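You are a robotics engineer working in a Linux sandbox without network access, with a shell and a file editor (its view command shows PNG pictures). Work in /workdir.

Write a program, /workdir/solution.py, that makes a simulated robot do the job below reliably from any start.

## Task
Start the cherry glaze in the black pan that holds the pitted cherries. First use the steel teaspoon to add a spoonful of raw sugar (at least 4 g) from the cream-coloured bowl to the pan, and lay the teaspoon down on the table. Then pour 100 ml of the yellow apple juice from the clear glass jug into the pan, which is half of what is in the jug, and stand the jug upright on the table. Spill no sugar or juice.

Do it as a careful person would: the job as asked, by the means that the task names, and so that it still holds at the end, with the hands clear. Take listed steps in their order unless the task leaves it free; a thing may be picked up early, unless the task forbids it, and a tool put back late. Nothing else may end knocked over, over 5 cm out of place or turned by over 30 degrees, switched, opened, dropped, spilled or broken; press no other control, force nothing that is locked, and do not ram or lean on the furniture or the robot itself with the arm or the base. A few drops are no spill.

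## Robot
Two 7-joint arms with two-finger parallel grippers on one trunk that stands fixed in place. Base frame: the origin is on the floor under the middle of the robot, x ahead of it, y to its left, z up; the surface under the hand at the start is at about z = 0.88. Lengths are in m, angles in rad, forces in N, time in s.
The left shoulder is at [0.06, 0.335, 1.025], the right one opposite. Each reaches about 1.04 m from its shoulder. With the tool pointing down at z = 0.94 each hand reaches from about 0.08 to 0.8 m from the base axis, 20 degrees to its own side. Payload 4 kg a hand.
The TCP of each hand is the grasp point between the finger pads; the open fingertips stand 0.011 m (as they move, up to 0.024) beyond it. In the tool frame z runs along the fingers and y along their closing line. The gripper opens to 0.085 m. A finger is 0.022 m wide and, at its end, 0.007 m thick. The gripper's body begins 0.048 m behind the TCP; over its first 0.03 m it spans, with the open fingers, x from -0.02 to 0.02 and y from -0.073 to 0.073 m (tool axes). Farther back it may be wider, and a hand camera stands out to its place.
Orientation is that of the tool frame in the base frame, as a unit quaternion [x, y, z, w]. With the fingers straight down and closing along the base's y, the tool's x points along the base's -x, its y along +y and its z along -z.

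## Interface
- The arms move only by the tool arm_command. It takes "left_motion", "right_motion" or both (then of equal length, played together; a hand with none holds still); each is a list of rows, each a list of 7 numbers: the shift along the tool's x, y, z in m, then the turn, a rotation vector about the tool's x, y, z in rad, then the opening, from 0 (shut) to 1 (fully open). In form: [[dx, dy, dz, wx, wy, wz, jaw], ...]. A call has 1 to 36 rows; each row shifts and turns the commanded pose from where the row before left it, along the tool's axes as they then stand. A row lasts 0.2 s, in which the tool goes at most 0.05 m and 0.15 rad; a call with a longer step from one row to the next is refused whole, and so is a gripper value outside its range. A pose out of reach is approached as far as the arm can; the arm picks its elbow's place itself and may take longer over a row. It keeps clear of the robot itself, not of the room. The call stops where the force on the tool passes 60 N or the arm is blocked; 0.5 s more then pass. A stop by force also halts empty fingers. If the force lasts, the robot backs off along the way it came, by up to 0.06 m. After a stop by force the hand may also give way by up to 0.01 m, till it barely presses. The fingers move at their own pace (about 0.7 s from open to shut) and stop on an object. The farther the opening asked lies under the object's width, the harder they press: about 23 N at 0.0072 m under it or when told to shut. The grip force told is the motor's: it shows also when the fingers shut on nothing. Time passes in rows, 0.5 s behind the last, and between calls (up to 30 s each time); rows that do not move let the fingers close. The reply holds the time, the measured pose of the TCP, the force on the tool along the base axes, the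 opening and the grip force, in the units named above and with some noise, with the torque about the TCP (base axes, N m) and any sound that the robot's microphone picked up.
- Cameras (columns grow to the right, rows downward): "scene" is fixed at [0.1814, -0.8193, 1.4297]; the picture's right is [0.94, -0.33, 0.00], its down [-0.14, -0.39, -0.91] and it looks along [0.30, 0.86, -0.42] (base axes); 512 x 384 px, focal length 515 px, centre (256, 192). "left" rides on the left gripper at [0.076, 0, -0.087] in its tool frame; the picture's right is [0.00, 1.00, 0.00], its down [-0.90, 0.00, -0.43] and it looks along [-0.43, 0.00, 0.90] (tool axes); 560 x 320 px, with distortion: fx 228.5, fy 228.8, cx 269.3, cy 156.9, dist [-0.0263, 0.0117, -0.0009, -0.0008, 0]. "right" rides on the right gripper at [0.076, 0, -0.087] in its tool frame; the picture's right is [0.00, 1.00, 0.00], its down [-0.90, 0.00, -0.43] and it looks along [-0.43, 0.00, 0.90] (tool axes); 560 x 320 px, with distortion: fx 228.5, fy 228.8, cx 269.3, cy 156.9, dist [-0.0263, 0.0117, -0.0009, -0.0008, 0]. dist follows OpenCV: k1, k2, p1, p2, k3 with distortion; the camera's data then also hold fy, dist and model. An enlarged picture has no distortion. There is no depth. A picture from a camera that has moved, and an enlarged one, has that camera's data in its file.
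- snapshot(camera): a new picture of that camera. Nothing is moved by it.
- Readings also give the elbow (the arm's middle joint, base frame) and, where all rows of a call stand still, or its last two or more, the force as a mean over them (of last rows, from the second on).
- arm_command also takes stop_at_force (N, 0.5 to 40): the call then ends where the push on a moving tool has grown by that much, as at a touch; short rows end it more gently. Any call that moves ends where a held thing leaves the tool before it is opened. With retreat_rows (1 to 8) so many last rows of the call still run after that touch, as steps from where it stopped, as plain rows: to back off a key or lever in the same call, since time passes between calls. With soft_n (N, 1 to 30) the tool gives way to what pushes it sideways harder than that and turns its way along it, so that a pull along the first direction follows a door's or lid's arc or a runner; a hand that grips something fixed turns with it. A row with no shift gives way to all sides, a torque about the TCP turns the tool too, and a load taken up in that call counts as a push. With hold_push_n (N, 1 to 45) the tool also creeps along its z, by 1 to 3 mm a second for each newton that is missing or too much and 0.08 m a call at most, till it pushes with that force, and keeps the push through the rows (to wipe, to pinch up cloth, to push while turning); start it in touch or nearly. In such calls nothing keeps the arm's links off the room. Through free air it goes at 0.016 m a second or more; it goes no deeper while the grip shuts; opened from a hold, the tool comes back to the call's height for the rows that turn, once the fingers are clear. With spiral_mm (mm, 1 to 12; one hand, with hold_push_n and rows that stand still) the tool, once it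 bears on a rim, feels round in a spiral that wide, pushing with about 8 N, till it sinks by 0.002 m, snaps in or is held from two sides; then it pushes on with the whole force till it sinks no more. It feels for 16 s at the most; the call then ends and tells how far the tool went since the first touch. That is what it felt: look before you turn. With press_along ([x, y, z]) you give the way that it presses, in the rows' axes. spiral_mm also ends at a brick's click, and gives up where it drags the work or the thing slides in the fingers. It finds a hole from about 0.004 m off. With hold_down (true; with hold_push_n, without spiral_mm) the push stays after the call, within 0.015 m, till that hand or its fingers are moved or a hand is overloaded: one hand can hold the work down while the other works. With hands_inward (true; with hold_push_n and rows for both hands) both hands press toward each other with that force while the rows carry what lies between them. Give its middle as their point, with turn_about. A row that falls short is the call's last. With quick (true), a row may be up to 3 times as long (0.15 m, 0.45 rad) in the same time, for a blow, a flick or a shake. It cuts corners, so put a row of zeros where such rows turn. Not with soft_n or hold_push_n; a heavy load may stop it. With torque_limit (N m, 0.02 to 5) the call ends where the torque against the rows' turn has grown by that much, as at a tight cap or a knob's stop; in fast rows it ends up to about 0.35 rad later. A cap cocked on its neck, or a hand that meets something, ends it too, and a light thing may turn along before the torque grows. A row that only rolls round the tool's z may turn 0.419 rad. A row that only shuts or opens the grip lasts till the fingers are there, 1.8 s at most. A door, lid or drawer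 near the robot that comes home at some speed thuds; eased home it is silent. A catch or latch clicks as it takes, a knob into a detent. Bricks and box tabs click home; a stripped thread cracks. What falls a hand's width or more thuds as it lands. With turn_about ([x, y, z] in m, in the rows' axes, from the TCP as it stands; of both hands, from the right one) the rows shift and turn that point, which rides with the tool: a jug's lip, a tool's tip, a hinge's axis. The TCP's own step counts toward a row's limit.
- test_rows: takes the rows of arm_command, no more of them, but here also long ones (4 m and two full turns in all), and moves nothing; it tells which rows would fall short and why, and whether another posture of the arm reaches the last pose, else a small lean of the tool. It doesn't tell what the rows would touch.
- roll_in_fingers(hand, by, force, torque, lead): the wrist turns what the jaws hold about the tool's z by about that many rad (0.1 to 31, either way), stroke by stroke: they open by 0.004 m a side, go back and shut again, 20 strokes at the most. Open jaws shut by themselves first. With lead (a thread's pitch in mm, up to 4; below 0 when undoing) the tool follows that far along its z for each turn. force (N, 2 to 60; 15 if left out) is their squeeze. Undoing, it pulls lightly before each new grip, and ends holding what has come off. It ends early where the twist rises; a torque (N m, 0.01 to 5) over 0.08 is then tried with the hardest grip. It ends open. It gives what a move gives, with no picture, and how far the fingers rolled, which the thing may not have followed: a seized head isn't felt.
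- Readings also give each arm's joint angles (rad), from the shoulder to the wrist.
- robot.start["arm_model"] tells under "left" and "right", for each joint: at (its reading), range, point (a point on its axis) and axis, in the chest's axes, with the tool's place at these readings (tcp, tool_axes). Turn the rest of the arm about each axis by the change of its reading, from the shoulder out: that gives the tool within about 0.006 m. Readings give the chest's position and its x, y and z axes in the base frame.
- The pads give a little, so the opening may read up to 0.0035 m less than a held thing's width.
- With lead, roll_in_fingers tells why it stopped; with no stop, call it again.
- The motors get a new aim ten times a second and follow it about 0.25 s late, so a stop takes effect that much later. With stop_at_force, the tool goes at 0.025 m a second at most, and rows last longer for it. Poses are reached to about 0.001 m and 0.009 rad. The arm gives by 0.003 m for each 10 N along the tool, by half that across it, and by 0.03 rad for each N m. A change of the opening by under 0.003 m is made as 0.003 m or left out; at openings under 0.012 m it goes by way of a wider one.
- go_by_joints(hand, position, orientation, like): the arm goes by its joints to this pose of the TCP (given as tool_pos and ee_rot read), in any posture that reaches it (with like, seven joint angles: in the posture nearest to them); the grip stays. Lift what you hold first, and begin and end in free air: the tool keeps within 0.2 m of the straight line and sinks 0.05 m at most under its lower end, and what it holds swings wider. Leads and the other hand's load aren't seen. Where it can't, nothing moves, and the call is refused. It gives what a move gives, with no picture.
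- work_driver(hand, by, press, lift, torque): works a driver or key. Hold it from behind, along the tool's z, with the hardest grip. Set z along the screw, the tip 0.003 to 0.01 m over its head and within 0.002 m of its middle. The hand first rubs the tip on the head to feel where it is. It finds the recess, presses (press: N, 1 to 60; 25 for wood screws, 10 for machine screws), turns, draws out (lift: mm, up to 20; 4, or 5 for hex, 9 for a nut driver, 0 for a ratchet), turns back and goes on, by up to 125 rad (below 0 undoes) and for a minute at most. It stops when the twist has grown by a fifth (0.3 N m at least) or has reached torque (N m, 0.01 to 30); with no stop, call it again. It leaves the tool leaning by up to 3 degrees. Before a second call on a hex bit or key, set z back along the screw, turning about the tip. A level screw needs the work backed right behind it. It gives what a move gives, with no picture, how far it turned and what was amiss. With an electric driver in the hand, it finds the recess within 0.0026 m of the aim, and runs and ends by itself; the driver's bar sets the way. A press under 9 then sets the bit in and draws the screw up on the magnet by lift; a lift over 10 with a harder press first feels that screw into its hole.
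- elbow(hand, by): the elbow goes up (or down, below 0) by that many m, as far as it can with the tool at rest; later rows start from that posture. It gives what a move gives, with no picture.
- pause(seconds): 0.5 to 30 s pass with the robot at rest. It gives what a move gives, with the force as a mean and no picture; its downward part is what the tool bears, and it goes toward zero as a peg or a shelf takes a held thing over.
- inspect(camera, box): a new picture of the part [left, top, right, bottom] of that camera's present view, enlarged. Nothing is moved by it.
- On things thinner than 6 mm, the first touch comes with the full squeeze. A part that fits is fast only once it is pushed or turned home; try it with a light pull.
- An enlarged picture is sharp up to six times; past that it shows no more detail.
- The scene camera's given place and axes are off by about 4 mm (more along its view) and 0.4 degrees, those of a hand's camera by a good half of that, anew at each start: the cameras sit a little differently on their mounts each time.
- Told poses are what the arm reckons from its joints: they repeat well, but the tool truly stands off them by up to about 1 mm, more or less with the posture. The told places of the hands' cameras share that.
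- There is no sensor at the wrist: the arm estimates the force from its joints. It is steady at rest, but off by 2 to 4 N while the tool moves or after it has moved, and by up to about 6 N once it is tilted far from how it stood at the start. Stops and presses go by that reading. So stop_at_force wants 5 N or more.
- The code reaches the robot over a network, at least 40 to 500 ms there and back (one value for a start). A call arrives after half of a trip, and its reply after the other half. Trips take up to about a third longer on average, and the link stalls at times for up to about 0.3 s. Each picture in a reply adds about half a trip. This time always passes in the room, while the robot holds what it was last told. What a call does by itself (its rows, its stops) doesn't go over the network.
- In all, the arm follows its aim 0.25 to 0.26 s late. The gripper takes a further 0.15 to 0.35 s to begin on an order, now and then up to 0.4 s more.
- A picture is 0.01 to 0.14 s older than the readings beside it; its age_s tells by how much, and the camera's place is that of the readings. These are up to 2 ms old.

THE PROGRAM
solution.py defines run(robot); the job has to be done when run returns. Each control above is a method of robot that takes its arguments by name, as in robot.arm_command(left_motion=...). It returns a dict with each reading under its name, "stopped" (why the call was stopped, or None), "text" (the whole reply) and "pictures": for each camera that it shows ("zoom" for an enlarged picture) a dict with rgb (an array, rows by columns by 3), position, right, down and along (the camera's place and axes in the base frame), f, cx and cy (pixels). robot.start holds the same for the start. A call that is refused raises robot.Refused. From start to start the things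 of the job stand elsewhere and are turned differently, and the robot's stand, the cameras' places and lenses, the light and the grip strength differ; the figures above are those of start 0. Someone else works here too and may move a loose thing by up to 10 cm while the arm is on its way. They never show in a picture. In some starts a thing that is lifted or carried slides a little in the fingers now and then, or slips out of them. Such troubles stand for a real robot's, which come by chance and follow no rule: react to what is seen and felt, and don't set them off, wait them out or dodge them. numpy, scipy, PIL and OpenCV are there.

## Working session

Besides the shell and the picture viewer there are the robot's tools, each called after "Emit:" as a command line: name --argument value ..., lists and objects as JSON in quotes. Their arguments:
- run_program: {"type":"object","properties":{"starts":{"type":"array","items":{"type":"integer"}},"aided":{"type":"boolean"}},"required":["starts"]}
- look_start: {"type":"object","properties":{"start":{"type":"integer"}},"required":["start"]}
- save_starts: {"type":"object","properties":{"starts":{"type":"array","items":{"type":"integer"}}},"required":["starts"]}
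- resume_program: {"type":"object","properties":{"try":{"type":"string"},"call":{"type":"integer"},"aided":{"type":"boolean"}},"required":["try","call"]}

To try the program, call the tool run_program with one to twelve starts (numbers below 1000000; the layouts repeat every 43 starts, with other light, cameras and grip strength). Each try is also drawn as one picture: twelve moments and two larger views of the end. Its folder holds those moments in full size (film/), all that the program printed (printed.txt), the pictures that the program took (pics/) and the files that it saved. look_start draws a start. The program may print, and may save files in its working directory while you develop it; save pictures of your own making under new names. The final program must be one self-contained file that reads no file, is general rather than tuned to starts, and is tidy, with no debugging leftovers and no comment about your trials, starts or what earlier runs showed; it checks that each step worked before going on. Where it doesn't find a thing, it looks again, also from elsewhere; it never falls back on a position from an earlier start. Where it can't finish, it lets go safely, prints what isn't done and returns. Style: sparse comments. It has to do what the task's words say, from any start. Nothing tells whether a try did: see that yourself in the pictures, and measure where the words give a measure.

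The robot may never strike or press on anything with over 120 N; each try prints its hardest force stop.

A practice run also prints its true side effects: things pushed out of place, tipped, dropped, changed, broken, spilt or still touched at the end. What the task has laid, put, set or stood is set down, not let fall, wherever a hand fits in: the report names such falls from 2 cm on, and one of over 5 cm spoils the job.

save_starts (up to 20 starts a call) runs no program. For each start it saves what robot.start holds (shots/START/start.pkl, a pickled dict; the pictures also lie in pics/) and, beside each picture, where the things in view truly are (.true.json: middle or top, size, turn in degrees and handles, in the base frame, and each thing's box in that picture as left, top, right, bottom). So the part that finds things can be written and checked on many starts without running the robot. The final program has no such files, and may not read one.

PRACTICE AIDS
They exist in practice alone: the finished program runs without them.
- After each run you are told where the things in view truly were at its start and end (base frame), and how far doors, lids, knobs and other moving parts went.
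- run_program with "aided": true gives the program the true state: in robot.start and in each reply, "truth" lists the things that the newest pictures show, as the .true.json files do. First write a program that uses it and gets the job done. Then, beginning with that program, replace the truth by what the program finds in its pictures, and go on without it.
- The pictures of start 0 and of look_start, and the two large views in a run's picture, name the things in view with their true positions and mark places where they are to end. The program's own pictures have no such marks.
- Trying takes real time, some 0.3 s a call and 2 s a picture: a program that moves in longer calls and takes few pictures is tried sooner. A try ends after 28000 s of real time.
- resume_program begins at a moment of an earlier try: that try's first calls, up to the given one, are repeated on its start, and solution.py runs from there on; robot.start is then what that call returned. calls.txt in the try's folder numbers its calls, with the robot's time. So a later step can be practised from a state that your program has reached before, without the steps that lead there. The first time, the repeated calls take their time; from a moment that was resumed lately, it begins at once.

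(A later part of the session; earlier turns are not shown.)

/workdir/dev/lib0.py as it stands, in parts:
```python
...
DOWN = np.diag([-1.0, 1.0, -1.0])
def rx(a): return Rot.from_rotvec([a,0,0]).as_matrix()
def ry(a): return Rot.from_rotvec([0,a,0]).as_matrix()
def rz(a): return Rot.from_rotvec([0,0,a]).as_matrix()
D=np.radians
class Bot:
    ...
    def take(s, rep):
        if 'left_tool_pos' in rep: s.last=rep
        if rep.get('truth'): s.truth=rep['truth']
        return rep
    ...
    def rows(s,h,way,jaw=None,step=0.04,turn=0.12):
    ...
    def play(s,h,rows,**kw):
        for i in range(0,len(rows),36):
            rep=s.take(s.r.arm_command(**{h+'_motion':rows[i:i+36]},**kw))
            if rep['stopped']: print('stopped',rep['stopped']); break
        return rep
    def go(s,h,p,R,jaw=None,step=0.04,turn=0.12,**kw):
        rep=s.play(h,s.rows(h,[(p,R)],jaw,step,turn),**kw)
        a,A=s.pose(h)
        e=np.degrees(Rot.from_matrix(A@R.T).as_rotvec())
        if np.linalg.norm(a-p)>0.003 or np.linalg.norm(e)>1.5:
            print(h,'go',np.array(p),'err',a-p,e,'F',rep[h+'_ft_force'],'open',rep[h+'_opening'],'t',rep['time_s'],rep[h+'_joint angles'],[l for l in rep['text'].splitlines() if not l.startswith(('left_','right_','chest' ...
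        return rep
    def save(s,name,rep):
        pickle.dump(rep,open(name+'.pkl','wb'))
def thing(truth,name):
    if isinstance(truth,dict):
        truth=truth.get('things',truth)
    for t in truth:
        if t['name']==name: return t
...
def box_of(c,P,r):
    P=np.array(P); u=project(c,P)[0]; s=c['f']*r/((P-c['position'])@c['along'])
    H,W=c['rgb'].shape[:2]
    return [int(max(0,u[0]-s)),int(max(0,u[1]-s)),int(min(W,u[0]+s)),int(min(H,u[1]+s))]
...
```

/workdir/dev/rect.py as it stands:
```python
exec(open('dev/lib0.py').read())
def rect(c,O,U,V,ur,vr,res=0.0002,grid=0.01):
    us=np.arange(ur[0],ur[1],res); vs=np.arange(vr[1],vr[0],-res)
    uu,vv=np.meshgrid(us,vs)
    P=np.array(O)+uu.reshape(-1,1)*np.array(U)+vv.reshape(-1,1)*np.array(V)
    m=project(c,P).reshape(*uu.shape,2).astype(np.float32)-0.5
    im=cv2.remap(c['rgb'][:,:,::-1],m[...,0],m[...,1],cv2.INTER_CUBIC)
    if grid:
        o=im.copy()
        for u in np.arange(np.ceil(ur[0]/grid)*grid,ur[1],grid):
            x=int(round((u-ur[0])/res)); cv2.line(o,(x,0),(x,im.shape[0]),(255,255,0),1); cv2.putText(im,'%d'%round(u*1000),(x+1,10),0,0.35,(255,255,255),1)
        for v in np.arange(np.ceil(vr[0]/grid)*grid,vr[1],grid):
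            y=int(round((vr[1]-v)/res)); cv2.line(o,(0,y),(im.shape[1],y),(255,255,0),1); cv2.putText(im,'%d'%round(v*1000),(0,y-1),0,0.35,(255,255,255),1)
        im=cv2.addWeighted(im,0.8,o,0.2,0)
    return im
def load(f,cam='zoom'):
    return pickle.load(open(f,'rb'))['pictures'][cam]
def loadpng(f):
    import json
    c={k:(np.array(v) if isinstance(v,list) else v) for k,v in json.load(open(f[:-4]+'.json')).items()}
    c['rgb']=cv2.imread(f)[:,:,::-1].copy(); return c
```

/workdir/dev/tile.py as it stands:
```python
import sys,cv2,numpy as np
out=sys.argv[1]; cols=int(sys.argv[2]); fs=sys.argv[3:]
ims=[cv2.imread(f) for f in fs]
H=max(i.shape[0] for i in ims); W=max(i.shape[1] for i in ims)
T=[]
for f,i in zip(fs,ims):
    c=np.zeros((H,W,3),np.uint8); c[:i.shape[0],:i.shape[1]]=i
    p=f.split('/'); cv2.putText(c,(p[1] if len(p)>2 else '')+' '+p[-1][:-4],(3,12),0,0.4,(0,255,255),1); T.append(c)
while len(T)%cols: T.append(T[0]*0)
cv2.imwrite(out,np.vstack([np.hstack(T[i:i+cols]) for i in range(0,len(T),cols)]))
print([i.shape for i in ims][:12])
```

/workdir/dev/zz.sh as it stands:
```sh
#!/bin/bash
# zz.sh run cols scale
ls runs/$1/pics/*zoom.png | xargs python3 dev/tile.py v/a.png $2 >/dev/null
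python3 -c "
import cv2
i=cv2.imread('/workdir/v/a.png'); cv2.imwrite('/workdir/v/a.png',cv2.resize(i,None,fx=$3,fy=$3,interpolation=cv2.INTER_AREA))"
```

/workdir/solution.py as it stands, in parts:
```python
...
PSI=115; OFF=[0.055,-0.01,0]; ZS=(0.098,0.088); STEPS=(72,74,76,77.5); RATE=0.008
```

View /workdir/v/a.png

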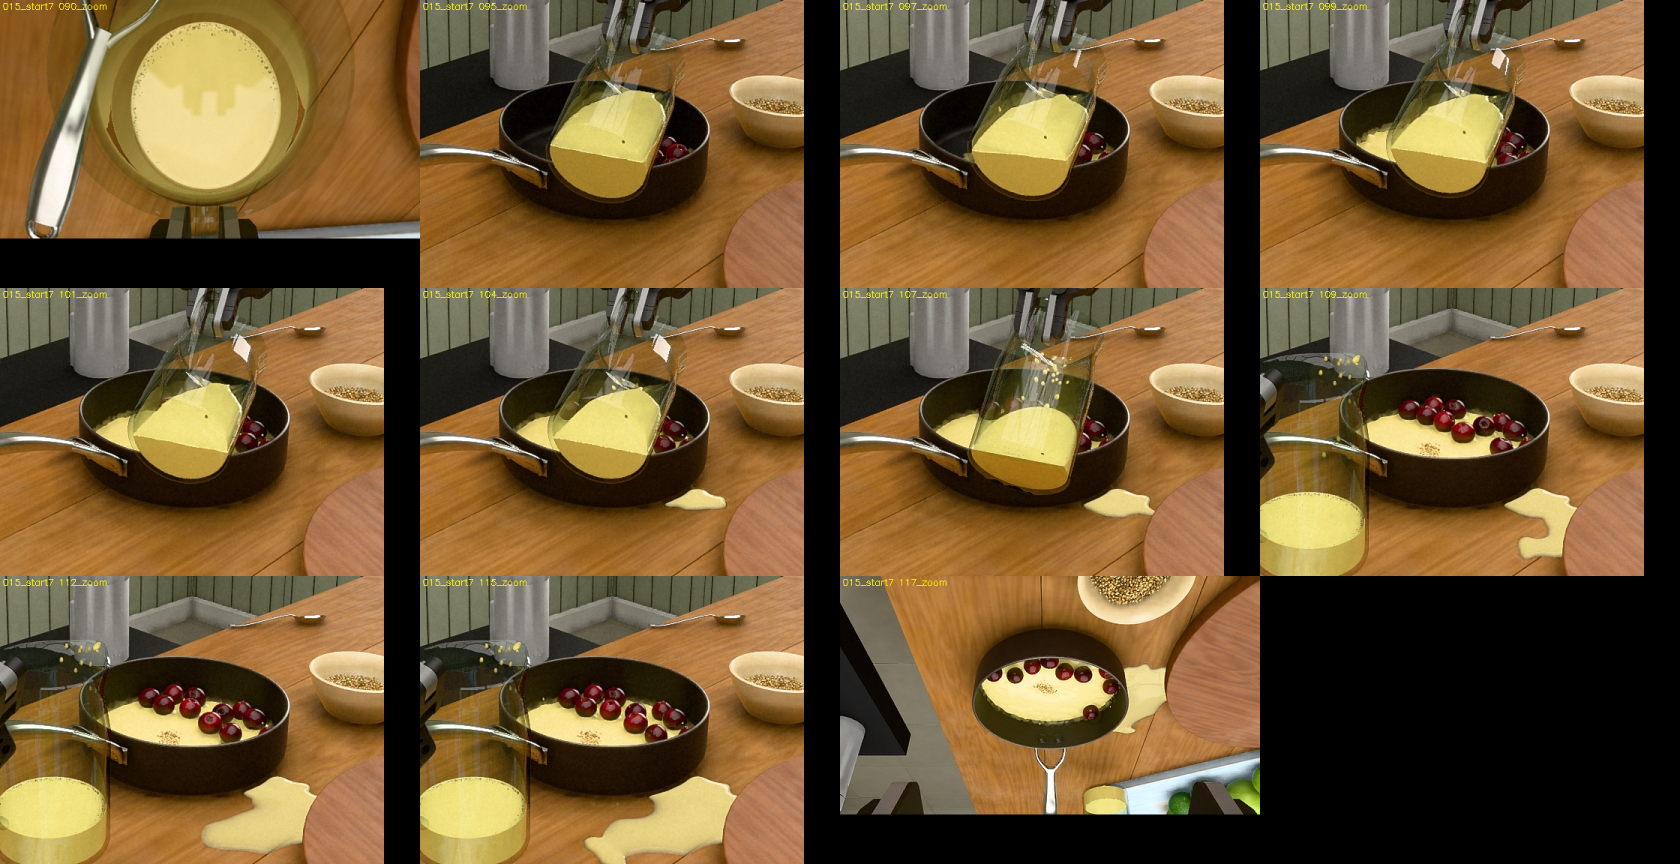

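```bash
cd /workdir && python3 - <<'EOF'
exec(open('dev/rect.py').read())
ims=[]
for f in ['014_start7/pics/108_zoom','014_start7/pics/112_zoom','014_start7/pics/132_zoom','015_start7/pics/104_zoom','015_start7/pics/109_zoom','015_start7/pics/117_zoom']:
    c=loadpng('runs/'+f+'.png')
    im=rect(c,[0.53,0,0.881],[1,0,0],[0,1,0],(-0.02,0.22),(-0.12,0.12),0.0005,0.02)
    cv2.circle(im,(40,240),205,(0,0,255),1); ims.append(im)
cv2.imwrite('v/a.png',np.vstack([np.hstack(ims[:3]),np.hstack(ims[3:])]))
EOF
```

```text
(no output)
```

View /workdir/v/a.png

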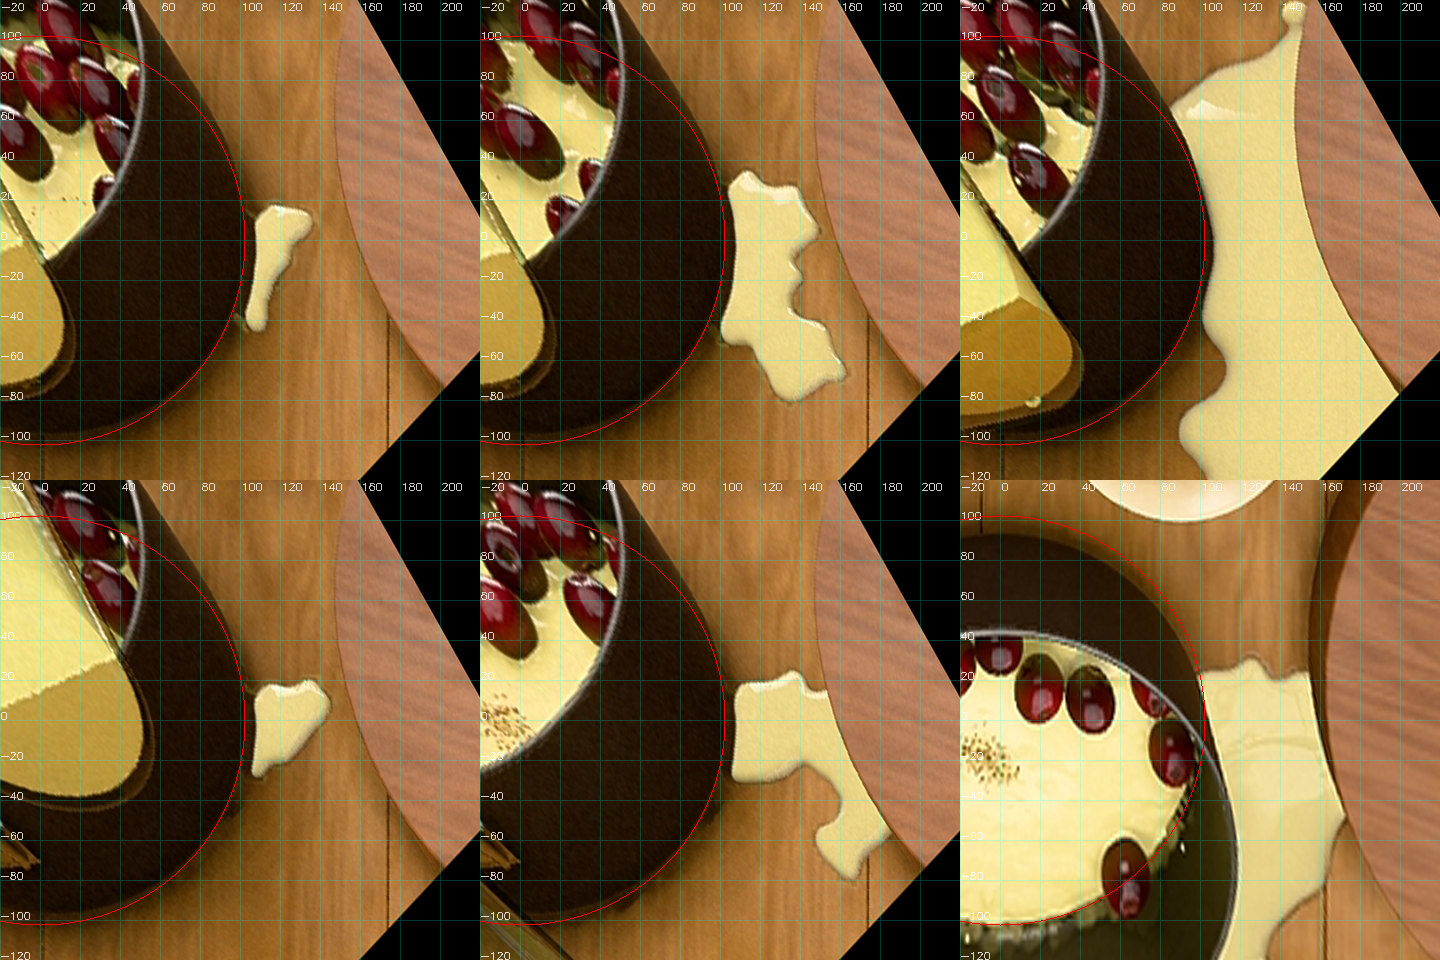

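```bash
cd /workdir && (cat dev/lib0.py dev/e9.py; echo "PSI=130; OFF=[0.035,-0.06,0]; ZS=(0.098,0.085); STEPS=(69,71,73,75,77); RATE=0.002") > solution.py
```

```text
(no output)
```

Emit:
resume_program --try "013_start7" --call 75 --aided true

```text
start 7: the program ran to its end; ended at 152 s after 24 calls; force stops 0; side effects: spilled 68 ml or g; juice jug is still touched; something was spilt; picture: runs/016_start7/film.png
truly, at the start (base frame, m): teaspoon middle [0.39, 0.356, 0.887], turned 55.0 degrees; cream sugar bowl middle [0.61, 0.2, 0.905], turned -90.0 degrees; black pan middle [0.53, -0.095, 0.933], turned -90.0 degrees; wooden table top [0.65, 0.05, 0.88], turned -90.0 degrees; glass juice jug middle [0.63, -0.263, 0.948], turned -90.0 degrees; pitted cherry middle [0.505, 0.064, 0.895], turned 32.0 degrees; pitted cherry middle [0.487, 0.043, 0.895], turned -30.0 degrees; pitted cherry middle [0.531, 0.071, 0.895], turned -51.0 degrees; pitted cherry middle [0.519, 0.048, 0.895], turned -103.0 degrees; pitted cherry middle [0.477, 0.021, 0.895], turned -2.0 degrees; pitted cherry middle [0.505, 0.022, 0.895], turned -78.0 degrees; pitted cherry middle [0.563, 0.063, 0.895], turned -143.0 degrees; pitted cherry middle [0.544, 0.046, 0.895], turned 180.0 degrees; pitted cherry middle [0.536, 0.019, 0.896], turned -159.0 degrees; pitted cherry middle [0.583, 0.048, 0.895], turned 102.0 degrees; pitted cherry middle [0.568, 0.024, 0.895], turned 127.0 degrees
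truly, at the end (base frame, m): teaspoon middle [0.389, 0.357, 0.887], turned 54.0 degrees; cream sugar bowl middle [0.609, 0.197, 0.905], turned -91.0 degrees; black pan middle [0.53, -0.095, 0.933], turned -90.0 degrees; wooden table top [0.65, 0.05, 0.88], turned -90.0 degrees; glass juice jug middle [0.63, -0.265, 1.006], turned -85.0 degrees; lime middle [0.8, -0.345, 0.924], turned -87.0 degrees; lime middle [0.833, -0.292, 0.925], turned -92.0 degrees; lime middle [0.814, -0.421, 0.925], turned -90.0 degrees; green apple middle [0.861, -0.365, 0.935], turned -90.0 degrees; green apple middle [0.909, -0.298, 0.936], turned -90.0 degrees; pitted cherry middle [0.593, -0.054, 0.896], turned 59.0 degrees; lime middle [0.914, -0.387, 0.961], turned -75.0 degrees; green apple middle [0.896, -0.442, 0.934], turned -90.0 degrees; pitted cherry middle [0.61, -0.028, 0.895], turned 51.0 degrees; lime middle [0.927, -0.228, 0.926], turned -93.0 degrees; lime middle [0.935, -0.355, 0.924], turned -91.0 degrees
107.7 [(-8, 71), (3, 47), (19, 66), (32, 46), (42, 71), (62, 71), (72, 19), (73, 48), (102, 49), (138, 33), (158, 57)]
111.9 [(-16, 54), (0, 79), (20, 78), (24, 52), (42, 71), (62, 71), (68, 19), (71, 47), (102, 49), (138, 33), (158, 57)]
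116.1 [(-16, 41), (0, 79), (2, 22), (14, 60), (16, 85), (37, 85), (63, 24), (90, 60), (113, 27), (126, 50), (172, 36)]
120.8 [(-53, 52), (-26, 59), (-14, 32), (0, 79), (16, 85), (37, 85), (45, 50), (78, 15), (91, 57), (133, 49), (167, 57)]
125.5 [(-30, 76), (-16, 58), (0, 79), (12, 60), (16, 85), (37, 21), (37, 85), (90, 72), (109, 48), (151, 29), (177, 81)]
129.4 [(-39, 78), (-19, 75), (0, 79), (16, 85), (37, 85), (53, 73), (72, 52), (74, 83), (99, 47), (174, 51), (177, 81)]
131.8 [(-40, 82), (-19, 84), (0, 79), (16, 85), (37, 85), (41, 43), (74, 83), (78, 38), (116, 52), (174, 52), (177, 81)]
137.8 [(-40, 82), (-19, 84), (0, 79)]
144.6 [(-40, 82), (-19, 84), (0, 79)]
151.4 [(-40, 82), (-19, 84), (-13, 29), (0, 79)]
```

```bash
cd /workdir && (cat dev/lib0.py dev/e9.py; echo "PSI=120; OFF=[0.083,-0.008,0]; ZS=(0.098,0.088); STEPS=(71,73,75,77); RATE=0.008") > solution.py
```

```text
(no output)
```

Emit:
resume_program --try "013_start7" --call 75 --aided true

```text
start 7: the program ran to its end; ended at 138 s after 22 calls; force stops 0; side effects: spilled 49 ml or g; juice jug is still touched; something was spilt; picture: runs/017_start7/film.png
truly, at the start (base frame, m): teaspoon middle [0.39, 0.356, 0.887], turned 55.0 degrees; cream sugar bowl middle [0.61, 0.2, 0.905], turned -90.0 degrees; black pan middle [0.53, -0.095, 0.933], turned -90.0 degrees; wooden table top [0.65, 0.05, 0.88], turned -90.0 degrees; glass juice jug middle [0.63, -0.263, 0.948], turned -90.0 degrees; pitted cherry middle [0.505, 0.064, 0.895], turned 32.0 degrees; pitted cherry middle [0.487, 0.043, 0.895], turned -30.0 degrees; pitted cherry middle [0.531, 0.071, 0.895], turned -51.0 degrees; pitted cherry middle [0.519, 0.048, 0.895], turned -103.0 degrees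; pitted cherry middle [0.477, 0.021, 0.895], turned -2.0 degrees; pitted cherry middle [0.505, 0.022, 0.895], turned -78.0 degrees; pitted cherry middle [0.563, 0.063, 0.895], turned -143.0 degrees; pitted cherry middle [0.544, 0.046, 0.895], turned 180.0 degrees; pitted cherry middle [0.536, 0.019, 0.896], turned -159.0 degrees; pitted cherry middle [0.583, 0.048, 0.895], turned 102.0 degrees; pitted cherry middle [0.568, 0.024, 0.895], turned 127.0 degrees
truly, at the end (base frame, m): teaspoon middle [0.389, 0.357, 0.887], turned 54.0 degrees; cream sugar bowl middle [0.609, 0.197, 0.905], turned -91.0 degrees; black pan middle [0.53, -0.095, 0.933], turned -90.0 degrees; wooden table top [0.65, 0.05, 0.88], turned -90.0 degrees; glass juice jug middle [0.632, -0.263, 1.006], turned -85.0 degrees; lime middle [0.8, -0.345, 0.924], turned -87.0 degrees; lime middle [0.833, -0.292, 0.925], turned -92.0 degrees; lime middle [0.814, -0.421, 0.925], turned -90.0 degrees; green apple middle [0.861, -0.365, 0.935], turned -90.0 degrees; pitted cherry middle [0.581, -0.068, 0.895], turned -45.0 degrees; green apple middle [0.909, -0.298, 0.936], turned -90.0 degrees; lime middle [0.914, -0.387, 0.961], turned -75.0 degrees; green apple middle [0.896, -0.442, 0.934], turned -90.0 degrees; lime middle [0.927, -0.228, 0.926], turned -93.0 degrees; lime middle [0.935, -0.355, 0.924], turned -91.0 degrees; pitted cherry middle [0.611, -0.006, 0.895], turned 77.0 degrees
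105.2 [(-2, 78), (0, 54), (14, 78), (31, 45), (39, 70), (62, 71), (72, 19), (74, 47), (89, 71), (102, 49), (138, 33)]
107.0 [(-21, 65), (-4, 81), (3, 38), (11, 86), (37, 84), (53, 75), (60, 30), (74, 59), (94, 77), (95, 42), (133, 36)]
108.8 [(-33, 32), (-20, 53), (-4, 81), (11, 86), (23, 9), (37, 84), (49, 57), (73, 48), (94, 58), (96, 25), (114, 47)]
110.8 [(-49, 59), (-20, 58), (-4, 81), (0, 24), (11, 86), (37, 84), (50, 55), (88, 78), (93, 35), (104, 55), (147, 26)]
114.5 [(-53, 84), (-31, 74), (-4, 81), (11, 86), (37, 84), (53, 25), (80, 63), (92, 44), (93, 83), (112, 61), (135, 42)]
117.2 [(-53, 84), (-4, 81), (-3, 53), (11, 86), (37, 84), (48, 38), (86, 32), (89, 58), (93, 83), (136, 21), (146, 68)]
123.4 [(-53, 84), (-37, 54), (-4, 81)]
130.2 [(-53, 84), (-30, 49), (-4, 81)]
137.0 [(-53, 84), (-4, 81)]
```

```bash
cd /workdir && dev/zz.sh 017_start7 4 0.7; cp v/a.png v/b.png; dev/zz.sh 016_start7 4 0.7
```

```text
(no output)
```

View /workdir/v/b.png

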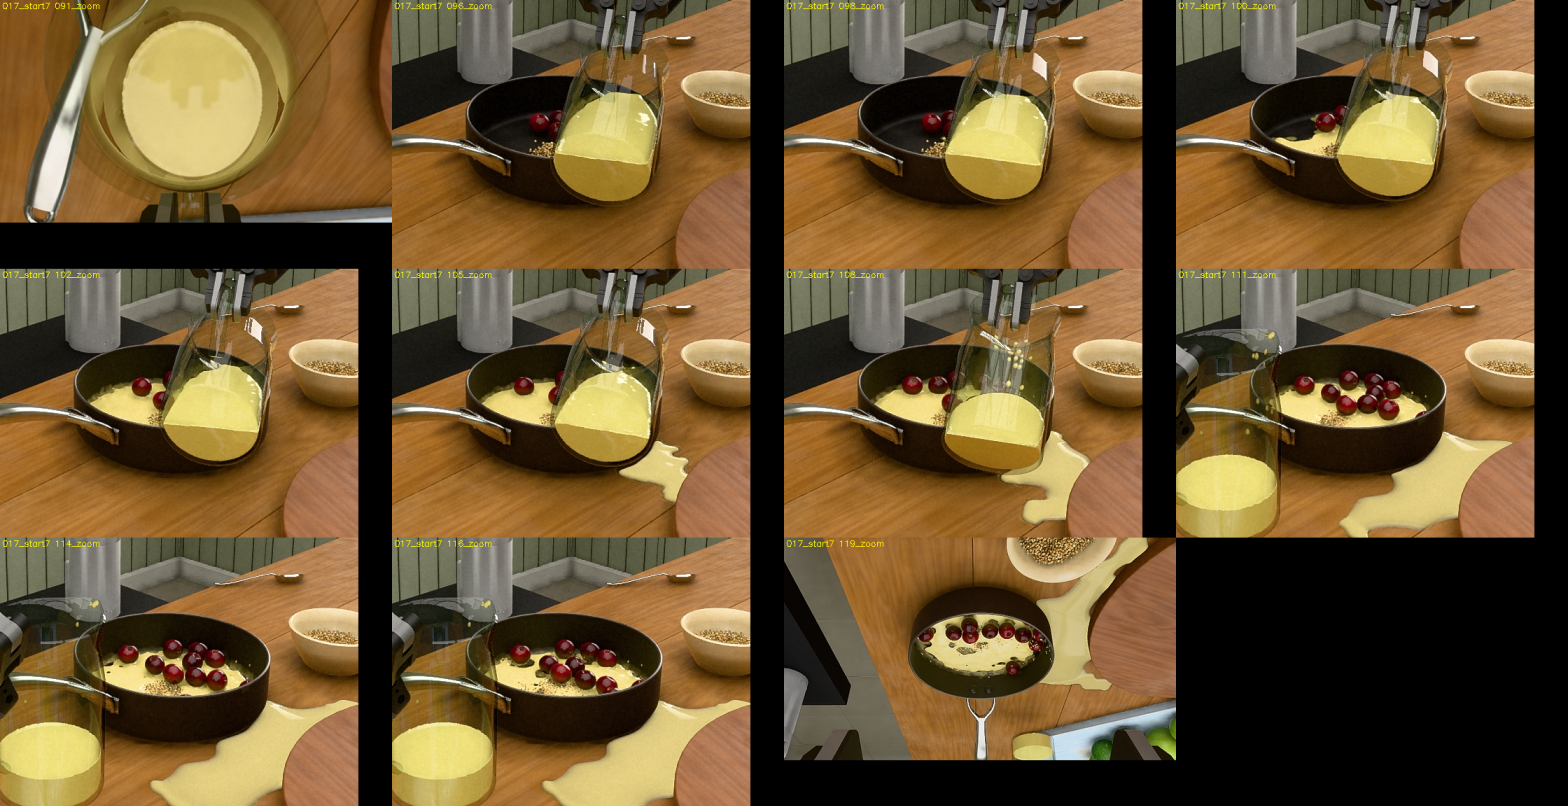

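View /workdir/v/a.png

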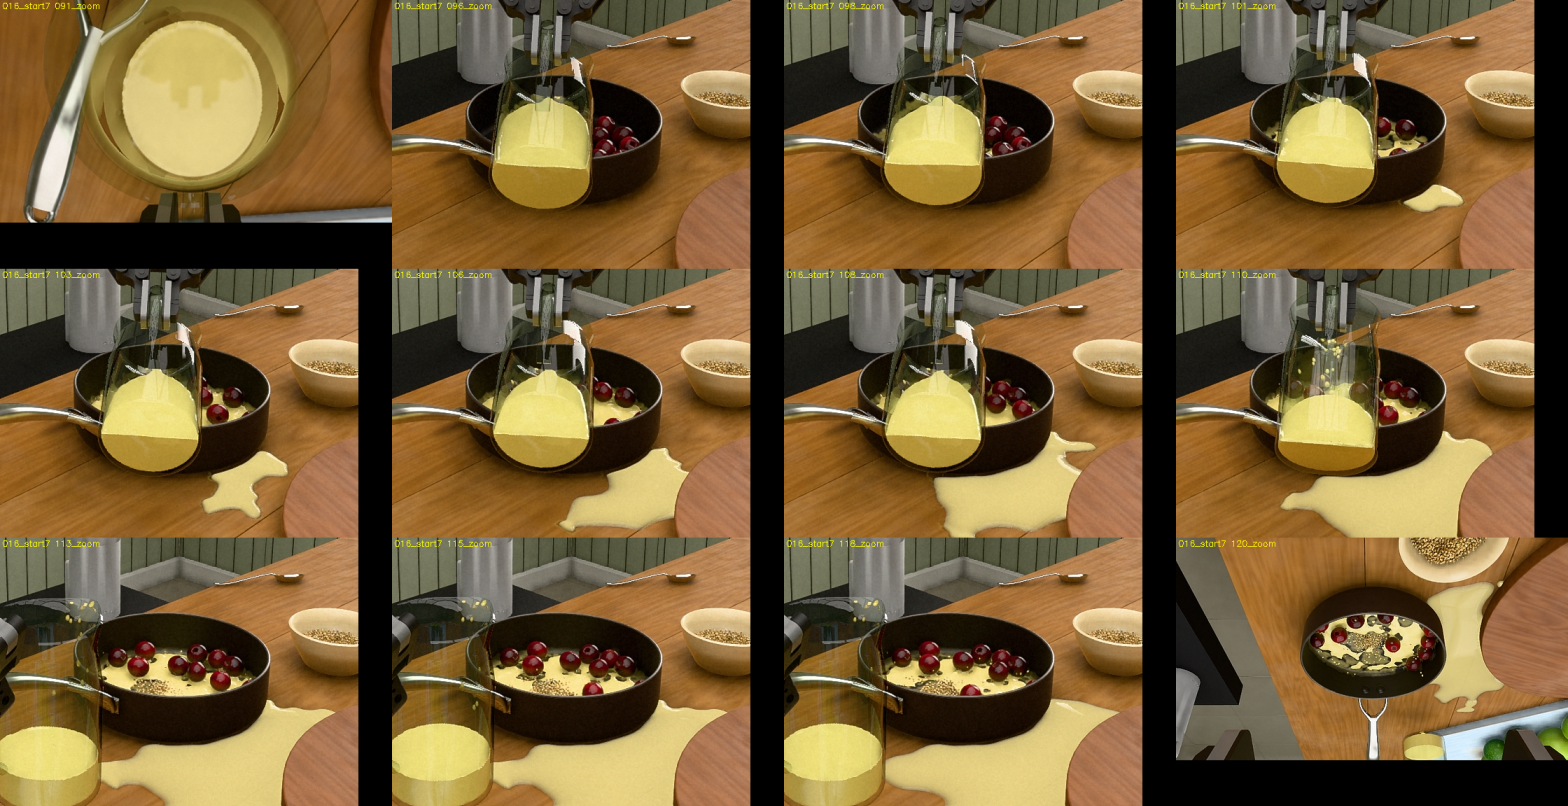

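```bash
cd /workdir && cat > dev/e10.py <<'EOF'
Z0=0.88; LIP=np.array([0.051,0,0.134])
def run(robot):
    b=Bot(robot); T=b.truth
    j=thing(T,'glass juice jug'); pan=np.array(thing(T,'black pan')['centre'])+[0,0.095,0]; P=np.array([pan[0],pan[1],Z0])
    b.go('right',[0.33,-0.48,1.20],rz(D(-45))@DOWN)
    def cherries(rep): return np.array([t['centre'][:2] for t in rep.get('truth') or [] if t['name']=='pitted cherry']).reshape(-1,2)-P[:2]
    def pol(C): return sorted((int(np.degrees(np.arctan2(y,x))),int(1000*np.hypot(x,y))) for x,y in C)
    h='left'; top=(P+[0.06,0,0.16],DOWN)
    spots=[(-100,76),(-120,76),(-140,76),(-160,76),(180,76),(-80,76),(-130,52)]
    for a,r in spots:
        b.go(h,*top,jaw=1); rep=robot.snapshot(camera=h)
        rep=robot.inspect(camera=h,box=box_of(rep['pictures'][h],P+[0.06,0.02,0.01],0.04)); C=cherries(rep); print(pol(C))
        c=C[np.argmax(C[:,0])]
        if c[0]<0.02: break
        az=np.arctan2(c[1],c[0]); R=rz(np.clip(az,-0.2,1.0))@DOWN
        b.go(h,P+[*c,0.08],R,jaw=0.36); b.go(h,P+[*c,0.034],R,step=0.01)
        b.jaw[h]=0.2; b.play(h,[[0,0,0,0,0,0,0.2]]*2)
        b.go(h,P+[*c,0.09],R); q=P+[r/1000*np.cos(D(a)),r/1000*np.sin(D(a)),0]; R=rz(D(max(-10,a+180 if a<0 else 0)))@DOWN
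        b.go(h,q+[0,0,0.09],R); b.go(h,q+[0,0,0.035],R,step=0.01); b.jaw[h]=0.36; b.play(h,[[0,0,0,0,0,0,0.36]]*2); b.go(h,q+[0,0,0.1],R)
    b.go(h,*top,jaw=1); robot.snapshot(camera=h)
    b.go(h,[0.42,0.42,1.2],DOWN)
    h='right'; al=D(65); tip=(-0.0495,0.088)
    RJ=rz(D(j['yaw']+180)); J=np.array([*j['centre'][:2],Z0])+RJ@[0.014,0,0]
    Rjt=np.array([[np.sin(al),0,np.cos(al)],[0,-1,0],[np.cos(al),0,-np.sin(al)]])
    pjt=np.array([tip[0],0,tip[1]])-Rjt[:,2]*0.024
    def tool(o,R): return o+R@pjt,R@Rjt
    def bylip(l,psi,th):
        R=rz(D(psi))@ry(D(th)); return tool(np.array(l)-R@LIP,R)
    pg,Rg=tool(J,RJ)
    b.go(h,pg-Rg[:,2]*0.12,Rg,jaw=0.6,step=0.03,turn=0.08); b.go(h,pg,Rg,step=0.015)
    b.jaw[h]=0; b.play(h,[[0,0,0,0,0,0,0]]*3)
    b.go(h,*tool(J+[0,0,0.05],RJ),step=0.008)
    b.go(h,*bylip(P+[0.03,-0.065,0.15],115,35),step=0.01,turn=0.05); print('ready',b.last['time_s'])
    cams={c:robot.snapshot(camera=c)['pictures'][c] for c in ('scene',)}
    def obs():
        rep=robot.inspect(camera='scene',box=box_of(cams['scene'],P+[0.02,0,0.03],0.14)); print(b.last['time_s'],pol(cherries(rep)))
    psi=PSI; L=P+OFF
    b.play(h,b.rows(h,[bylip(L+[0,0,ZS[0]+0.022],psi,55),bylip(L+[0,0,ZS[0]],psi,66)],step=0.008,turn=0.05))
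    for th in STEPS:
        rep=b.play(h,b.rows(h,[bylip(L+[0,0,np.interp(th,[66,78],ZS)],psi,th)],step=0.008,turn=RATE)); obs()
    b.take(robot.pause(seconds=3)); obs()
    b.play(h,b.rows(h,[bylip(L+[0,0,ZS[0]],psi,66),bylip(L+[0,0,ZS[0]+0.022],psi,55)],step=0.01,turn=0.06)); obs()
    b.play(h,b.rows(h,[bylip(L+[0.01,-0.03,0.16],psi,35),tool(P+[0.10,-0.25,0.06],rz(D(95)))],step=0.01,turn=0.05)); obs()
    b.go('left',*top)
    for k in range(2):
        b.take(robot.pause(seconds=6)); obs()
    rep=robot.inspect(camera='left',box=box_of(robot.snapshot(camera='left')['pictures']['left'],P+[0,0,0.01],0.13)); print(pol(cherries(rep)))
EOF
(cat dev/lib0.py dev/e10.py; echo "PSI=115; OFF=[0.04,-0.01,0]; ZS=(0.098,0.088); STEPS=(72,74,76,77.5); RATE=0.008") > solution.py
```

```text
(no output)
```

Emit:
run_program --starts '[7]' --aided true

```text
start 7: the program ran to its end; ended at 173 s after 109 calls; force stops 0; side effects: pitted cherry was pushed out of place; juice jug is still touched; picture: runs/018_start7/film.png
truly, at the start (base frame, m): teaspoon middle [0.39, 0.356, 0.887], turned 55.0 degrees; cream sugar bowl middle [0.61, 0.2, 0.905], turned -90.0 degrees; black pan middle [0.53, -0.095, 0.933], turned -90.0 degrees; wooden table top [0.65, 0.05, 0.88], turned -90.0 degrees; glass juice jug middle [0.63, -0.263, 0.948], turned -90.0 degrees; pitted cherry middle [0.505, 0.064, 0.895], turned 32.0 degrees; pitted cherry middle [0.487, 0.043, 0.895], turned -30.0 degrees; pitted cherry middle [0.531, 0.071, 0.895], turned -51.0 degrees; pitted cherry middle [0.519, 0.048, 0.895], turned -103.0 degrees; pitted cherry middle [0.477, 0.021, 0.895], turned -2.0 degrees; pitted cherry middle [0.505, 0.022, 0.895], turned -78.0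 degrees; pitted cherry middle [0.563, 0.063, 0.895], turned -143.0 degrees; pitted cherry middle [0.544, 0.046, 0.895], turned 180.0 degrees; pitted cherry middle [0.536, 0.019, 0.896], turned -159.0 degrees; pitted cherry middle [0.583, 0.048, 0.895], turned 102.0 degrees; pitted cherry middle [0.568, 0.024, 0.895], turned 127.0 degrees
truly, at the end (base frame, m): teaspoon middle [0.39, 0.356, 0.887], turned 55.0 degrees; cream sugar bowl middle [0.61, 0.2, 0.905], turned -90.0 degrees; black pan middle [0.53, -0.095, 0.933], turned -90.0 degrees; wooden table top [0.65, 0.05, 0.88], turned -90.0 degrees; glass juice jug middle [0.631, -0.265, 1.008], turned -85.0 degrees; pitted cherry middle [0.571, 0.002, 0.895], turned 90.0 degrees; pitted cherry middle [0.592, 0.031, 0.895], turned 44.0 degrees; pitted cherry middle [0.569, 0.025, 0.895], turned 126.0 degrees; pitted cherry middle [0.582, 0.051, 0.895], turned 105.0 degrees; pitted cherry middle [0.55, 0.04, 0.895], turned 123.0 degrees; pitted cherry middle [0.563, 0.063, 0.895], turned -143.0 degrees; pitted cherry middle [0.521, 0.036, 0.895], turned 39.0 degrees; pitted cherry middle [0.533, 0.072, 0.895], turned -53.0 degrees; pitted cherry middle [0.477, 0.025, 0.896], turned 165.0 degrees; pitted cherry middle [0.496, 0.075, 0.895], turned -143.0 degrees; pitted cherry middle [0.464, 0.052, 0.895], turned -122.0 degrees
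0079] [-0.2292 -0.3438  0.2292] F [-0.9, -2.5, 10.1] open 0.0312 t 83.9 [0.36, 0.92, -0.517, 0.908, 0.41, 1.393, 2.372] ["left joints allow a turn about the tool's z of: [0.873, -5.934]"]
left go [0.594 0.    0.97 ] err [-0.0008  0.0012 -0.0078] [ 0.      0.2292 -0.2292] F [2.2, -0.6, -1.8] open 0.0173 t 86.3 [0.368, 0.895, -0.524, 0.817, 0.4, 1.506, 2.403] ["left joints allow a turn about the tool's z of: [0.698, -5.934]"]
[(0, 62), (2, 40), (23, 66), (34, 44), (42, 72), (62, 71), (72, 19), (73, 48), (89, 71), (102, 49), (138, 33)]
left go [0.593 0.    0.914] err [ 0.0007 -0.0014  0.0078] [-0.3438 -0.2292 -0.1146] F [0.3, -2.2, 9.9] open 0.0312 t 101.7 [0.367, 0.913, -0.489, 0.911, 0.384, 1.388, 2.391] ["left joints allow a turn about the tool's z of: [0.873, -5.934]"]
stopped stopped in row 2 (left hand): the held thing left the tool; the commanded pose is now the measured one
left go [0.42 0.42 1.2 ] err [-0.0028 -0.0017  0.0023] [ 0.     -0.3438  0.2292] F [0.7, -0.5, -0.5] open 0.0848 t 117.9 [-1.061, 0.325, -1.237, 1.176, 0.318, 1.836, 3.065] ["left joints allow a turn about the tool's z of: [0.349, -6.283]"]
ready 131.3
138.4 [(-130, 51), (2, 40), (26, 69), (33, 45), (44, 72), (51, 24), (62, 71), (73, 45), (105, 45), (137, 35), (158, 57)]
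140.0 [(-162, 16), (-130, 35), (2, 41), (26, 69), (33, 45), (44, 72), (60, 16), (62, 71), (66, 42), (121, 43), (167, 57)]
141.8 [(-160, 26), (-124, 64), (2, 41), (26, 69), (33, 45), (44, 5), (44, 72), (62, 71), (93, 33), (137, 31), (163, 48)]
143.4 [(-159, 74), (-113, 15), (2, 41), (23, 9), (26, 69), (33, 45), (44, 72), (62, 71), (63, 44), (87, 72), (133, 46)]
147.2 [(-161, 87), (-145, 84), (2, 41), (26, 69), (32, 46), (44, 72), (56, 3), (62, 71), (63, 44), (87, 72), (121, 48)]
149.6 [(-161, 87), (-145, 84), (2, 41), (26, 69), (32, 46), (44, 72), (62, 71), (63, 44), (87, 72), (103, 38), (153, 58)]
155.4 [(-161, 87), (-145, 84), (2, 41)]
left go [0.59 0.   1.04] err [ 0.0007  0.0012 -0.0032] [0.4584 0.4584 0.3438] F [-0.3, -0.6, 0.6] open 0.0848 t 158.8 [0.36, 0.944, -0.848, 0.559, 0.67, 1.796, 2.354] ["left joints allow a turn about the tool's z of: [0.698, -5.585]"]
165.4 [(2, 41), (26, 69), (32, 46), (44, 72), (62, 71), (63, 44), (87, 72), (104, 37), (114, 82), (141, 84), (154, 58)]
172.3 [(2, 41), (26, 69), (32, 46), (44, 72), (62, 71), (63, 44), (87, 72), (104, 37), (114, 82), (141, 84), (154, 58)]
[(2, 41), (26, 69), (32, 46), (44, 72), (62, 71), (63, 44), (87, 72), (104, 37), (114, 82), (141, 84), (154, 58)]
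```

```bash
cd /workdir && grep -v "^left go" runs/018_start7/printed.txt | cut -c1-200 | head -14; ls runs/018_start7/pics/*.png | tr '\n' ' '; python3 - <<'EOF'
exec(open('dev/rect.py').read())
import glob
fs=sorted(glob.glob('runs/018_start7/pics/*_left.png')); zs=sorted(glob.glob('runs/018_start7/pics/*_zoom.png'))
ims=[]
for f in [fs[1],fs[-2],zs[-1]]:
    c=loadpng(f)
    im=rect(c,[0.53,0,0.888],[1,0,0],[0,1,0],(-0.12,0.12),(-0.12,0.12),0.0004,0.02)
    cv2.circle(im,(300,300),256,(0,0,255),1); ims.append(im)
cv2.imwrite('v/a.png',np.hstack(ims))
EOF
```

```text
[(-3, 70), (3, 47), (19, 66), (32, 44), (42, 71), (62, 71), (72, 19), (73, 48), (89, 71), (102, 49), (138, 33)]
stopped stopped in row 2 (left hand): the held thing left the tool; the commanded pose is now the measured one
[(-2, 69), (1, 46), (20, 66), (32, 44), (42, 71), (62, 71), (72, 19), (73, 48), (89, 71), (102, 49), (138, 33)]
stopped stopped in row 2 (left hand): the held thing left the tool; the commanded pose is now the measured one
[(-1, 68), (1, 45), (21, 65), (32, 44), (42, 71), (62, 71), (72, 19), (73, 48), (89, 71), (102, 49), (138, 33)]
stopped stopped in row 2 (left hand): the held thing left the tool; the commanded pose is now the measured one
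[(0, 67), (2, 44), (23, 66), (32, 44), (42, 72), (62, 71), (72, 19), (73, 48), (89, 71), (102, 49), (138, 33)]
stopped stopped in row 2 (left hand): the held thing left the tool; the commanded pose is now the measured one
[(0, 65), (2, 43), (23, 66), (33, 45), (42, 72), (62, 71), (72, 19), (73, 48), (89, 71), (102, 49), (138, 33)]
stopped stopped in row 2 (left hand): the held thing left the tool; the commanded pose is now the measured one
[(0, 63), (2, 41), (23, 66), (34, 44), (42, 72), (62, 71), (72, 19), (73, 48), (89, 71), (102, 49), (138, 33)]
[(0, 62), (2, 40), (23, 66), (34, 44), (42, 72), (62, 71), (72, 19), (73, 48), (89, 71), (102, 49), (138, 33)]
stopped stopped in row 2 (left hand): the held thing left the tool; the commanded pose is now the measured one
ready 131.3
runs/018_start7/pics/000_left.png runs/018_start7/pics/000_right.png runs/018_start7/pics/000_scene.png runs/018_start7/pics/003_left.png runs/018_start7/pics/004_zoom.png runs/018_start7/pics/018_left.png runs/018_start7/pics/019_zoom.png runs/018_start7/pics/031_left.png runs/018_start7/pics/033_zoom.png runs/018_start7/pics/045_left.png runs/018_start7/pics/046_zoom.png runs/018_start7/pics/058_left.png runs/018_start7/pics/059_zoom.png runs/018_start7/pics/072_left.png runs/018_start7/pics/073_zoom.png runs/018_start7/pics/086_left.png runs/018_start7/pics/087_zoom.png runs/018_start7/pics/099_left.png runs/018_start7/pics/108_scene.png runs/018_start7/pics/112_zoom.png runs/018_start7/pics/114_zoom.png runs/018_start7/pics/116_zoom.png runs/018_start7/pics/118_zoom.png runs/018_start7/pics/121_zoom.png runs/018_start7/pics/123_zoom.png runs/018_start7/pics/126_zoom.png runs/018_start7/pics/130_zoom.png runs/018_start7/pics/132_zoom.png runs/018_start7/pics/133_left.png runs/018_start7/pics/134_zoom.png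 
```

View /workdir/v/a.png

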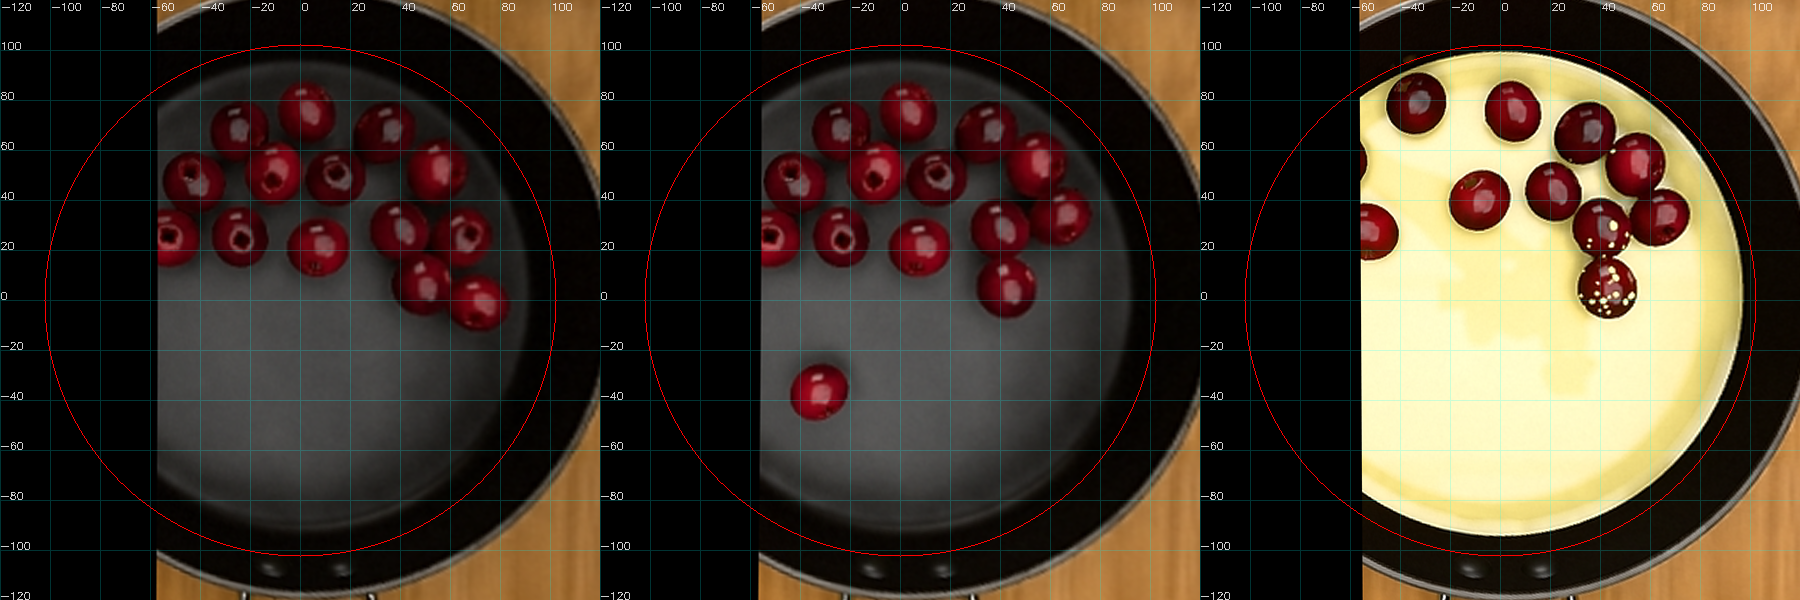

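```bash
cd /workdir && sed -n 20,42p runs/013_start7/calls.txt | tr '\n' ';'; python3 - <<'EOF'
import pickle,numpy as np
d=pickle.load(open('runs/013_start7/l_pan.pkl','rb')); print(d['held'],d['state']['time_s'])
EOF
cat > dev/e11.py <<'EOF'
Z0=0.88; LIP=np.array([0.051,0,0.134]); TIP=np.array([0.070,0,0.0095]); FL=np.diag([1.,-1,-1]); LEAN=D(10); GU=-0.024
def run(robot):
    b=Bot(robot); P=np.array([0.53,0,Z0]); J=np.array([0.63,-0.249,Z0]); RJ=rz(D(90))
    def cherries(rep): return np.array([t['centre'][:2] for t in rep.get('truth') or [] if t['name']=='pitted cherry']).reshape(-1,2)-P[:2]
    def pol(C): return ' '.join('%d/%d'%p for p in sorted((int(np.degrees(np.arctan2(y,x))),int(1000*np.hypot(x,y))) for x,y in C))
    Rg=ry(-LEAN)@FL; pg=np.array([GU,0,0.011*np.sin(LEAN)+0.001])-Rg[:,2]*0.0235; Rts=Rg.T; pts=-Rg.T@pg
    def tool_for(tip,yaw,pitch,roll=0):
        Rs=rz(D(yaw))@ry(D(pitch))@rx(D(roll)); o=np.array(tip)-Rs@TIP; Rt=Rs@Rts.T
        return o-Rt@pts,Rt
    h='left'; b.jaw[h]=0
    b.play(h,b.rows(h,[tool_for(P+w[:3],*w[3:]) for w in DUMP],step=0.006,turn=0.04))
    def top(n):
        b.go('left',*tool_for(P+[0.03,-0.06,0.13],-105,0))
        rep=robot.inspect(camera='left',box=box_of(robot.snapshot(camera='left')['pictures']['left'],P+[0.03,0,0.01],0.11)); print(n,pol(cherries(rep))); b.save(n,rep)
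        b.go('left',*tool_for([0.45,0.33,1.05],-105,0))
    b.play(h,b.rows(h,[tool_for(P+[0.04,0,0.08],-115,40)])); top('before')
    h='right'; al=D(65); tip=(-0.0495,0.088)
    Rjt=np.array([[np.sin(al),0,np.cos(al)],[0,-1,0],[np.cos(al),0,-np.sin(al)]])
    pjt=np.array([tip[0],0,tip[1]])-Rjt[:,2]*0.024
    def tool(o,R): return o+R@pjt,R@Rjt
    def bylip(l,psi,th):
        R=rz(D(psi))@ry(D(th)); return tool(np.array(l)-R@LIP,R)
    pg,Rg=tool(J,RJ)
    b.go(h,pg-Rg[:,2]*0.12,Rg,jaw=0.6,step=0.03,turn=0.08); b.go(h,pg,Rg,step=0.015)
    b.jaw[h]=0; b.play(h,[[0,0,0,0,0,0,0]]*3)
    b.go(h,*tool(J+[0,0,0.05],RJ),step=0.008)
    b.go(h,*bylip(P+[0.03,-0.065,0.15],115,35),step=0.01,turn=0.05); print('ready',b.last['time_s'])
    cams={c:robot.snapshot(camera=c)['pictures'][c] for c in ('scene',)}
    def obs():
        rep=robot.inspect(camera='scene',box=box_of(cams['scene'],P+[0.02,0,0.03],0.14)); print(b.last['time_s'],pol(cherries(rep)))
    psi=PSI; L=P+OFF
    b.play(h,b.rows(h,[bylip(L+[0,0,ZS[0]+0.022],psi,55),bylip(L+[0,0,ZS[0]],psi,66)],step=0.008,turn=0.05))
    for th in STEPS:
        rep=b.play(h,b.rows(h,[bylip(L+[0,0,np.interp(th,[66,78],ZS)],psi,th)],step=0.008,turn=RATE)); obs()
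    b.take(robot.pause(seconds=3))
    b.play(h,b.rows(h,[bylip(L+[0,0,ZS[0]],psi,66),bylip(L+[0,0,ZS[0]+0.022],psi,55)],step=0.01,turn=0.06)); obs()
    b.play(h,b.rows(h,[bylip(L+[0.01,-0.03,0.16],psi,35),tool(P+[0.13,-0.28,0.06],rz(D(95)))],step=0.01,turn=0.05))
    b.take(robot.pause(seconds=8)); top('after')
EOF
(cat dev/lib0.py dev/e11.py; echo "PSI=115; OFF=[0.02,-0.035,0]; ZS=(0.098,0.088); STEPS=(73,77.5); RATE=0.008
DUMP=[(0.06,0.0,0.085,-105,0),(0.078,0.015,0.06,-100,12),(0.078,0.015,0.05,-100,20),(0.082,-0.005,0.045,-105,32),(0.078,-0.025,0.045,-110,45),(0.075,-0.025,0.045,-125,68)]") > solution.py; cat > dev/top.py <<'EOF'
import sys
exec(open('dev/rect.py').read())
ims=[]
for f in sys.argv[1:]:
    c=load('runs/'+f+'.pkl')
    im=rect(c,[0.53,0,0.888],[1,0,0],[0,1,0],(-0.11,0.15),(-0.11,0.11),0.0005,0)
    cv2.circle(im,(220,220),205,(0,0,255),1); cv2.putText(im,f,(4,14),0,0.5,(0,255,255),1); ims.append(im)
n=min(len(ims),4 if len(ims)>3 else 3)
while len(ims)%n: ims.append(ims[0]*0)
cv2.imwrite('v/a.png',np.vstack([np.hstack(ims[i:i+n]) for i in range(0,len(ims),n)]))
EOF
```

```text
20 29.8 s arm_command;21 30.1 s snapshot;22 31.9 s arm_command;23 32.1 s snapshot;24 33.3 s arm_command;25 33.5 s snapshot;26 41.3 s arm_command;27 41.5 s snapshot;28 46.3 s arm_command;29 46.5 s snapshot;30 51.1 s arm_command;31 52.0 s arm_command;32 52.1 s snapshot;33 55.4 s arm_command;34 55.5 s snapshot;35 60.4 s arm_command;36 61.3 s arm_command;37 61.5 s snapshot;38 63.1 s arm_command;39 64.2 s pause;40 67.3 s arm_command;41 69.1 s arm_command;42 70.7 s arm_command;(array([0.02294968, 0.00022873, 0.03093606]), array([[ 0.98366779, -0.00350773,  0.17995939],
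       [-0.00420223, -0.99998512,  0.00347815],
       [ 0.17994452, -0.00417758, -0.98366789]])) 46.3
```

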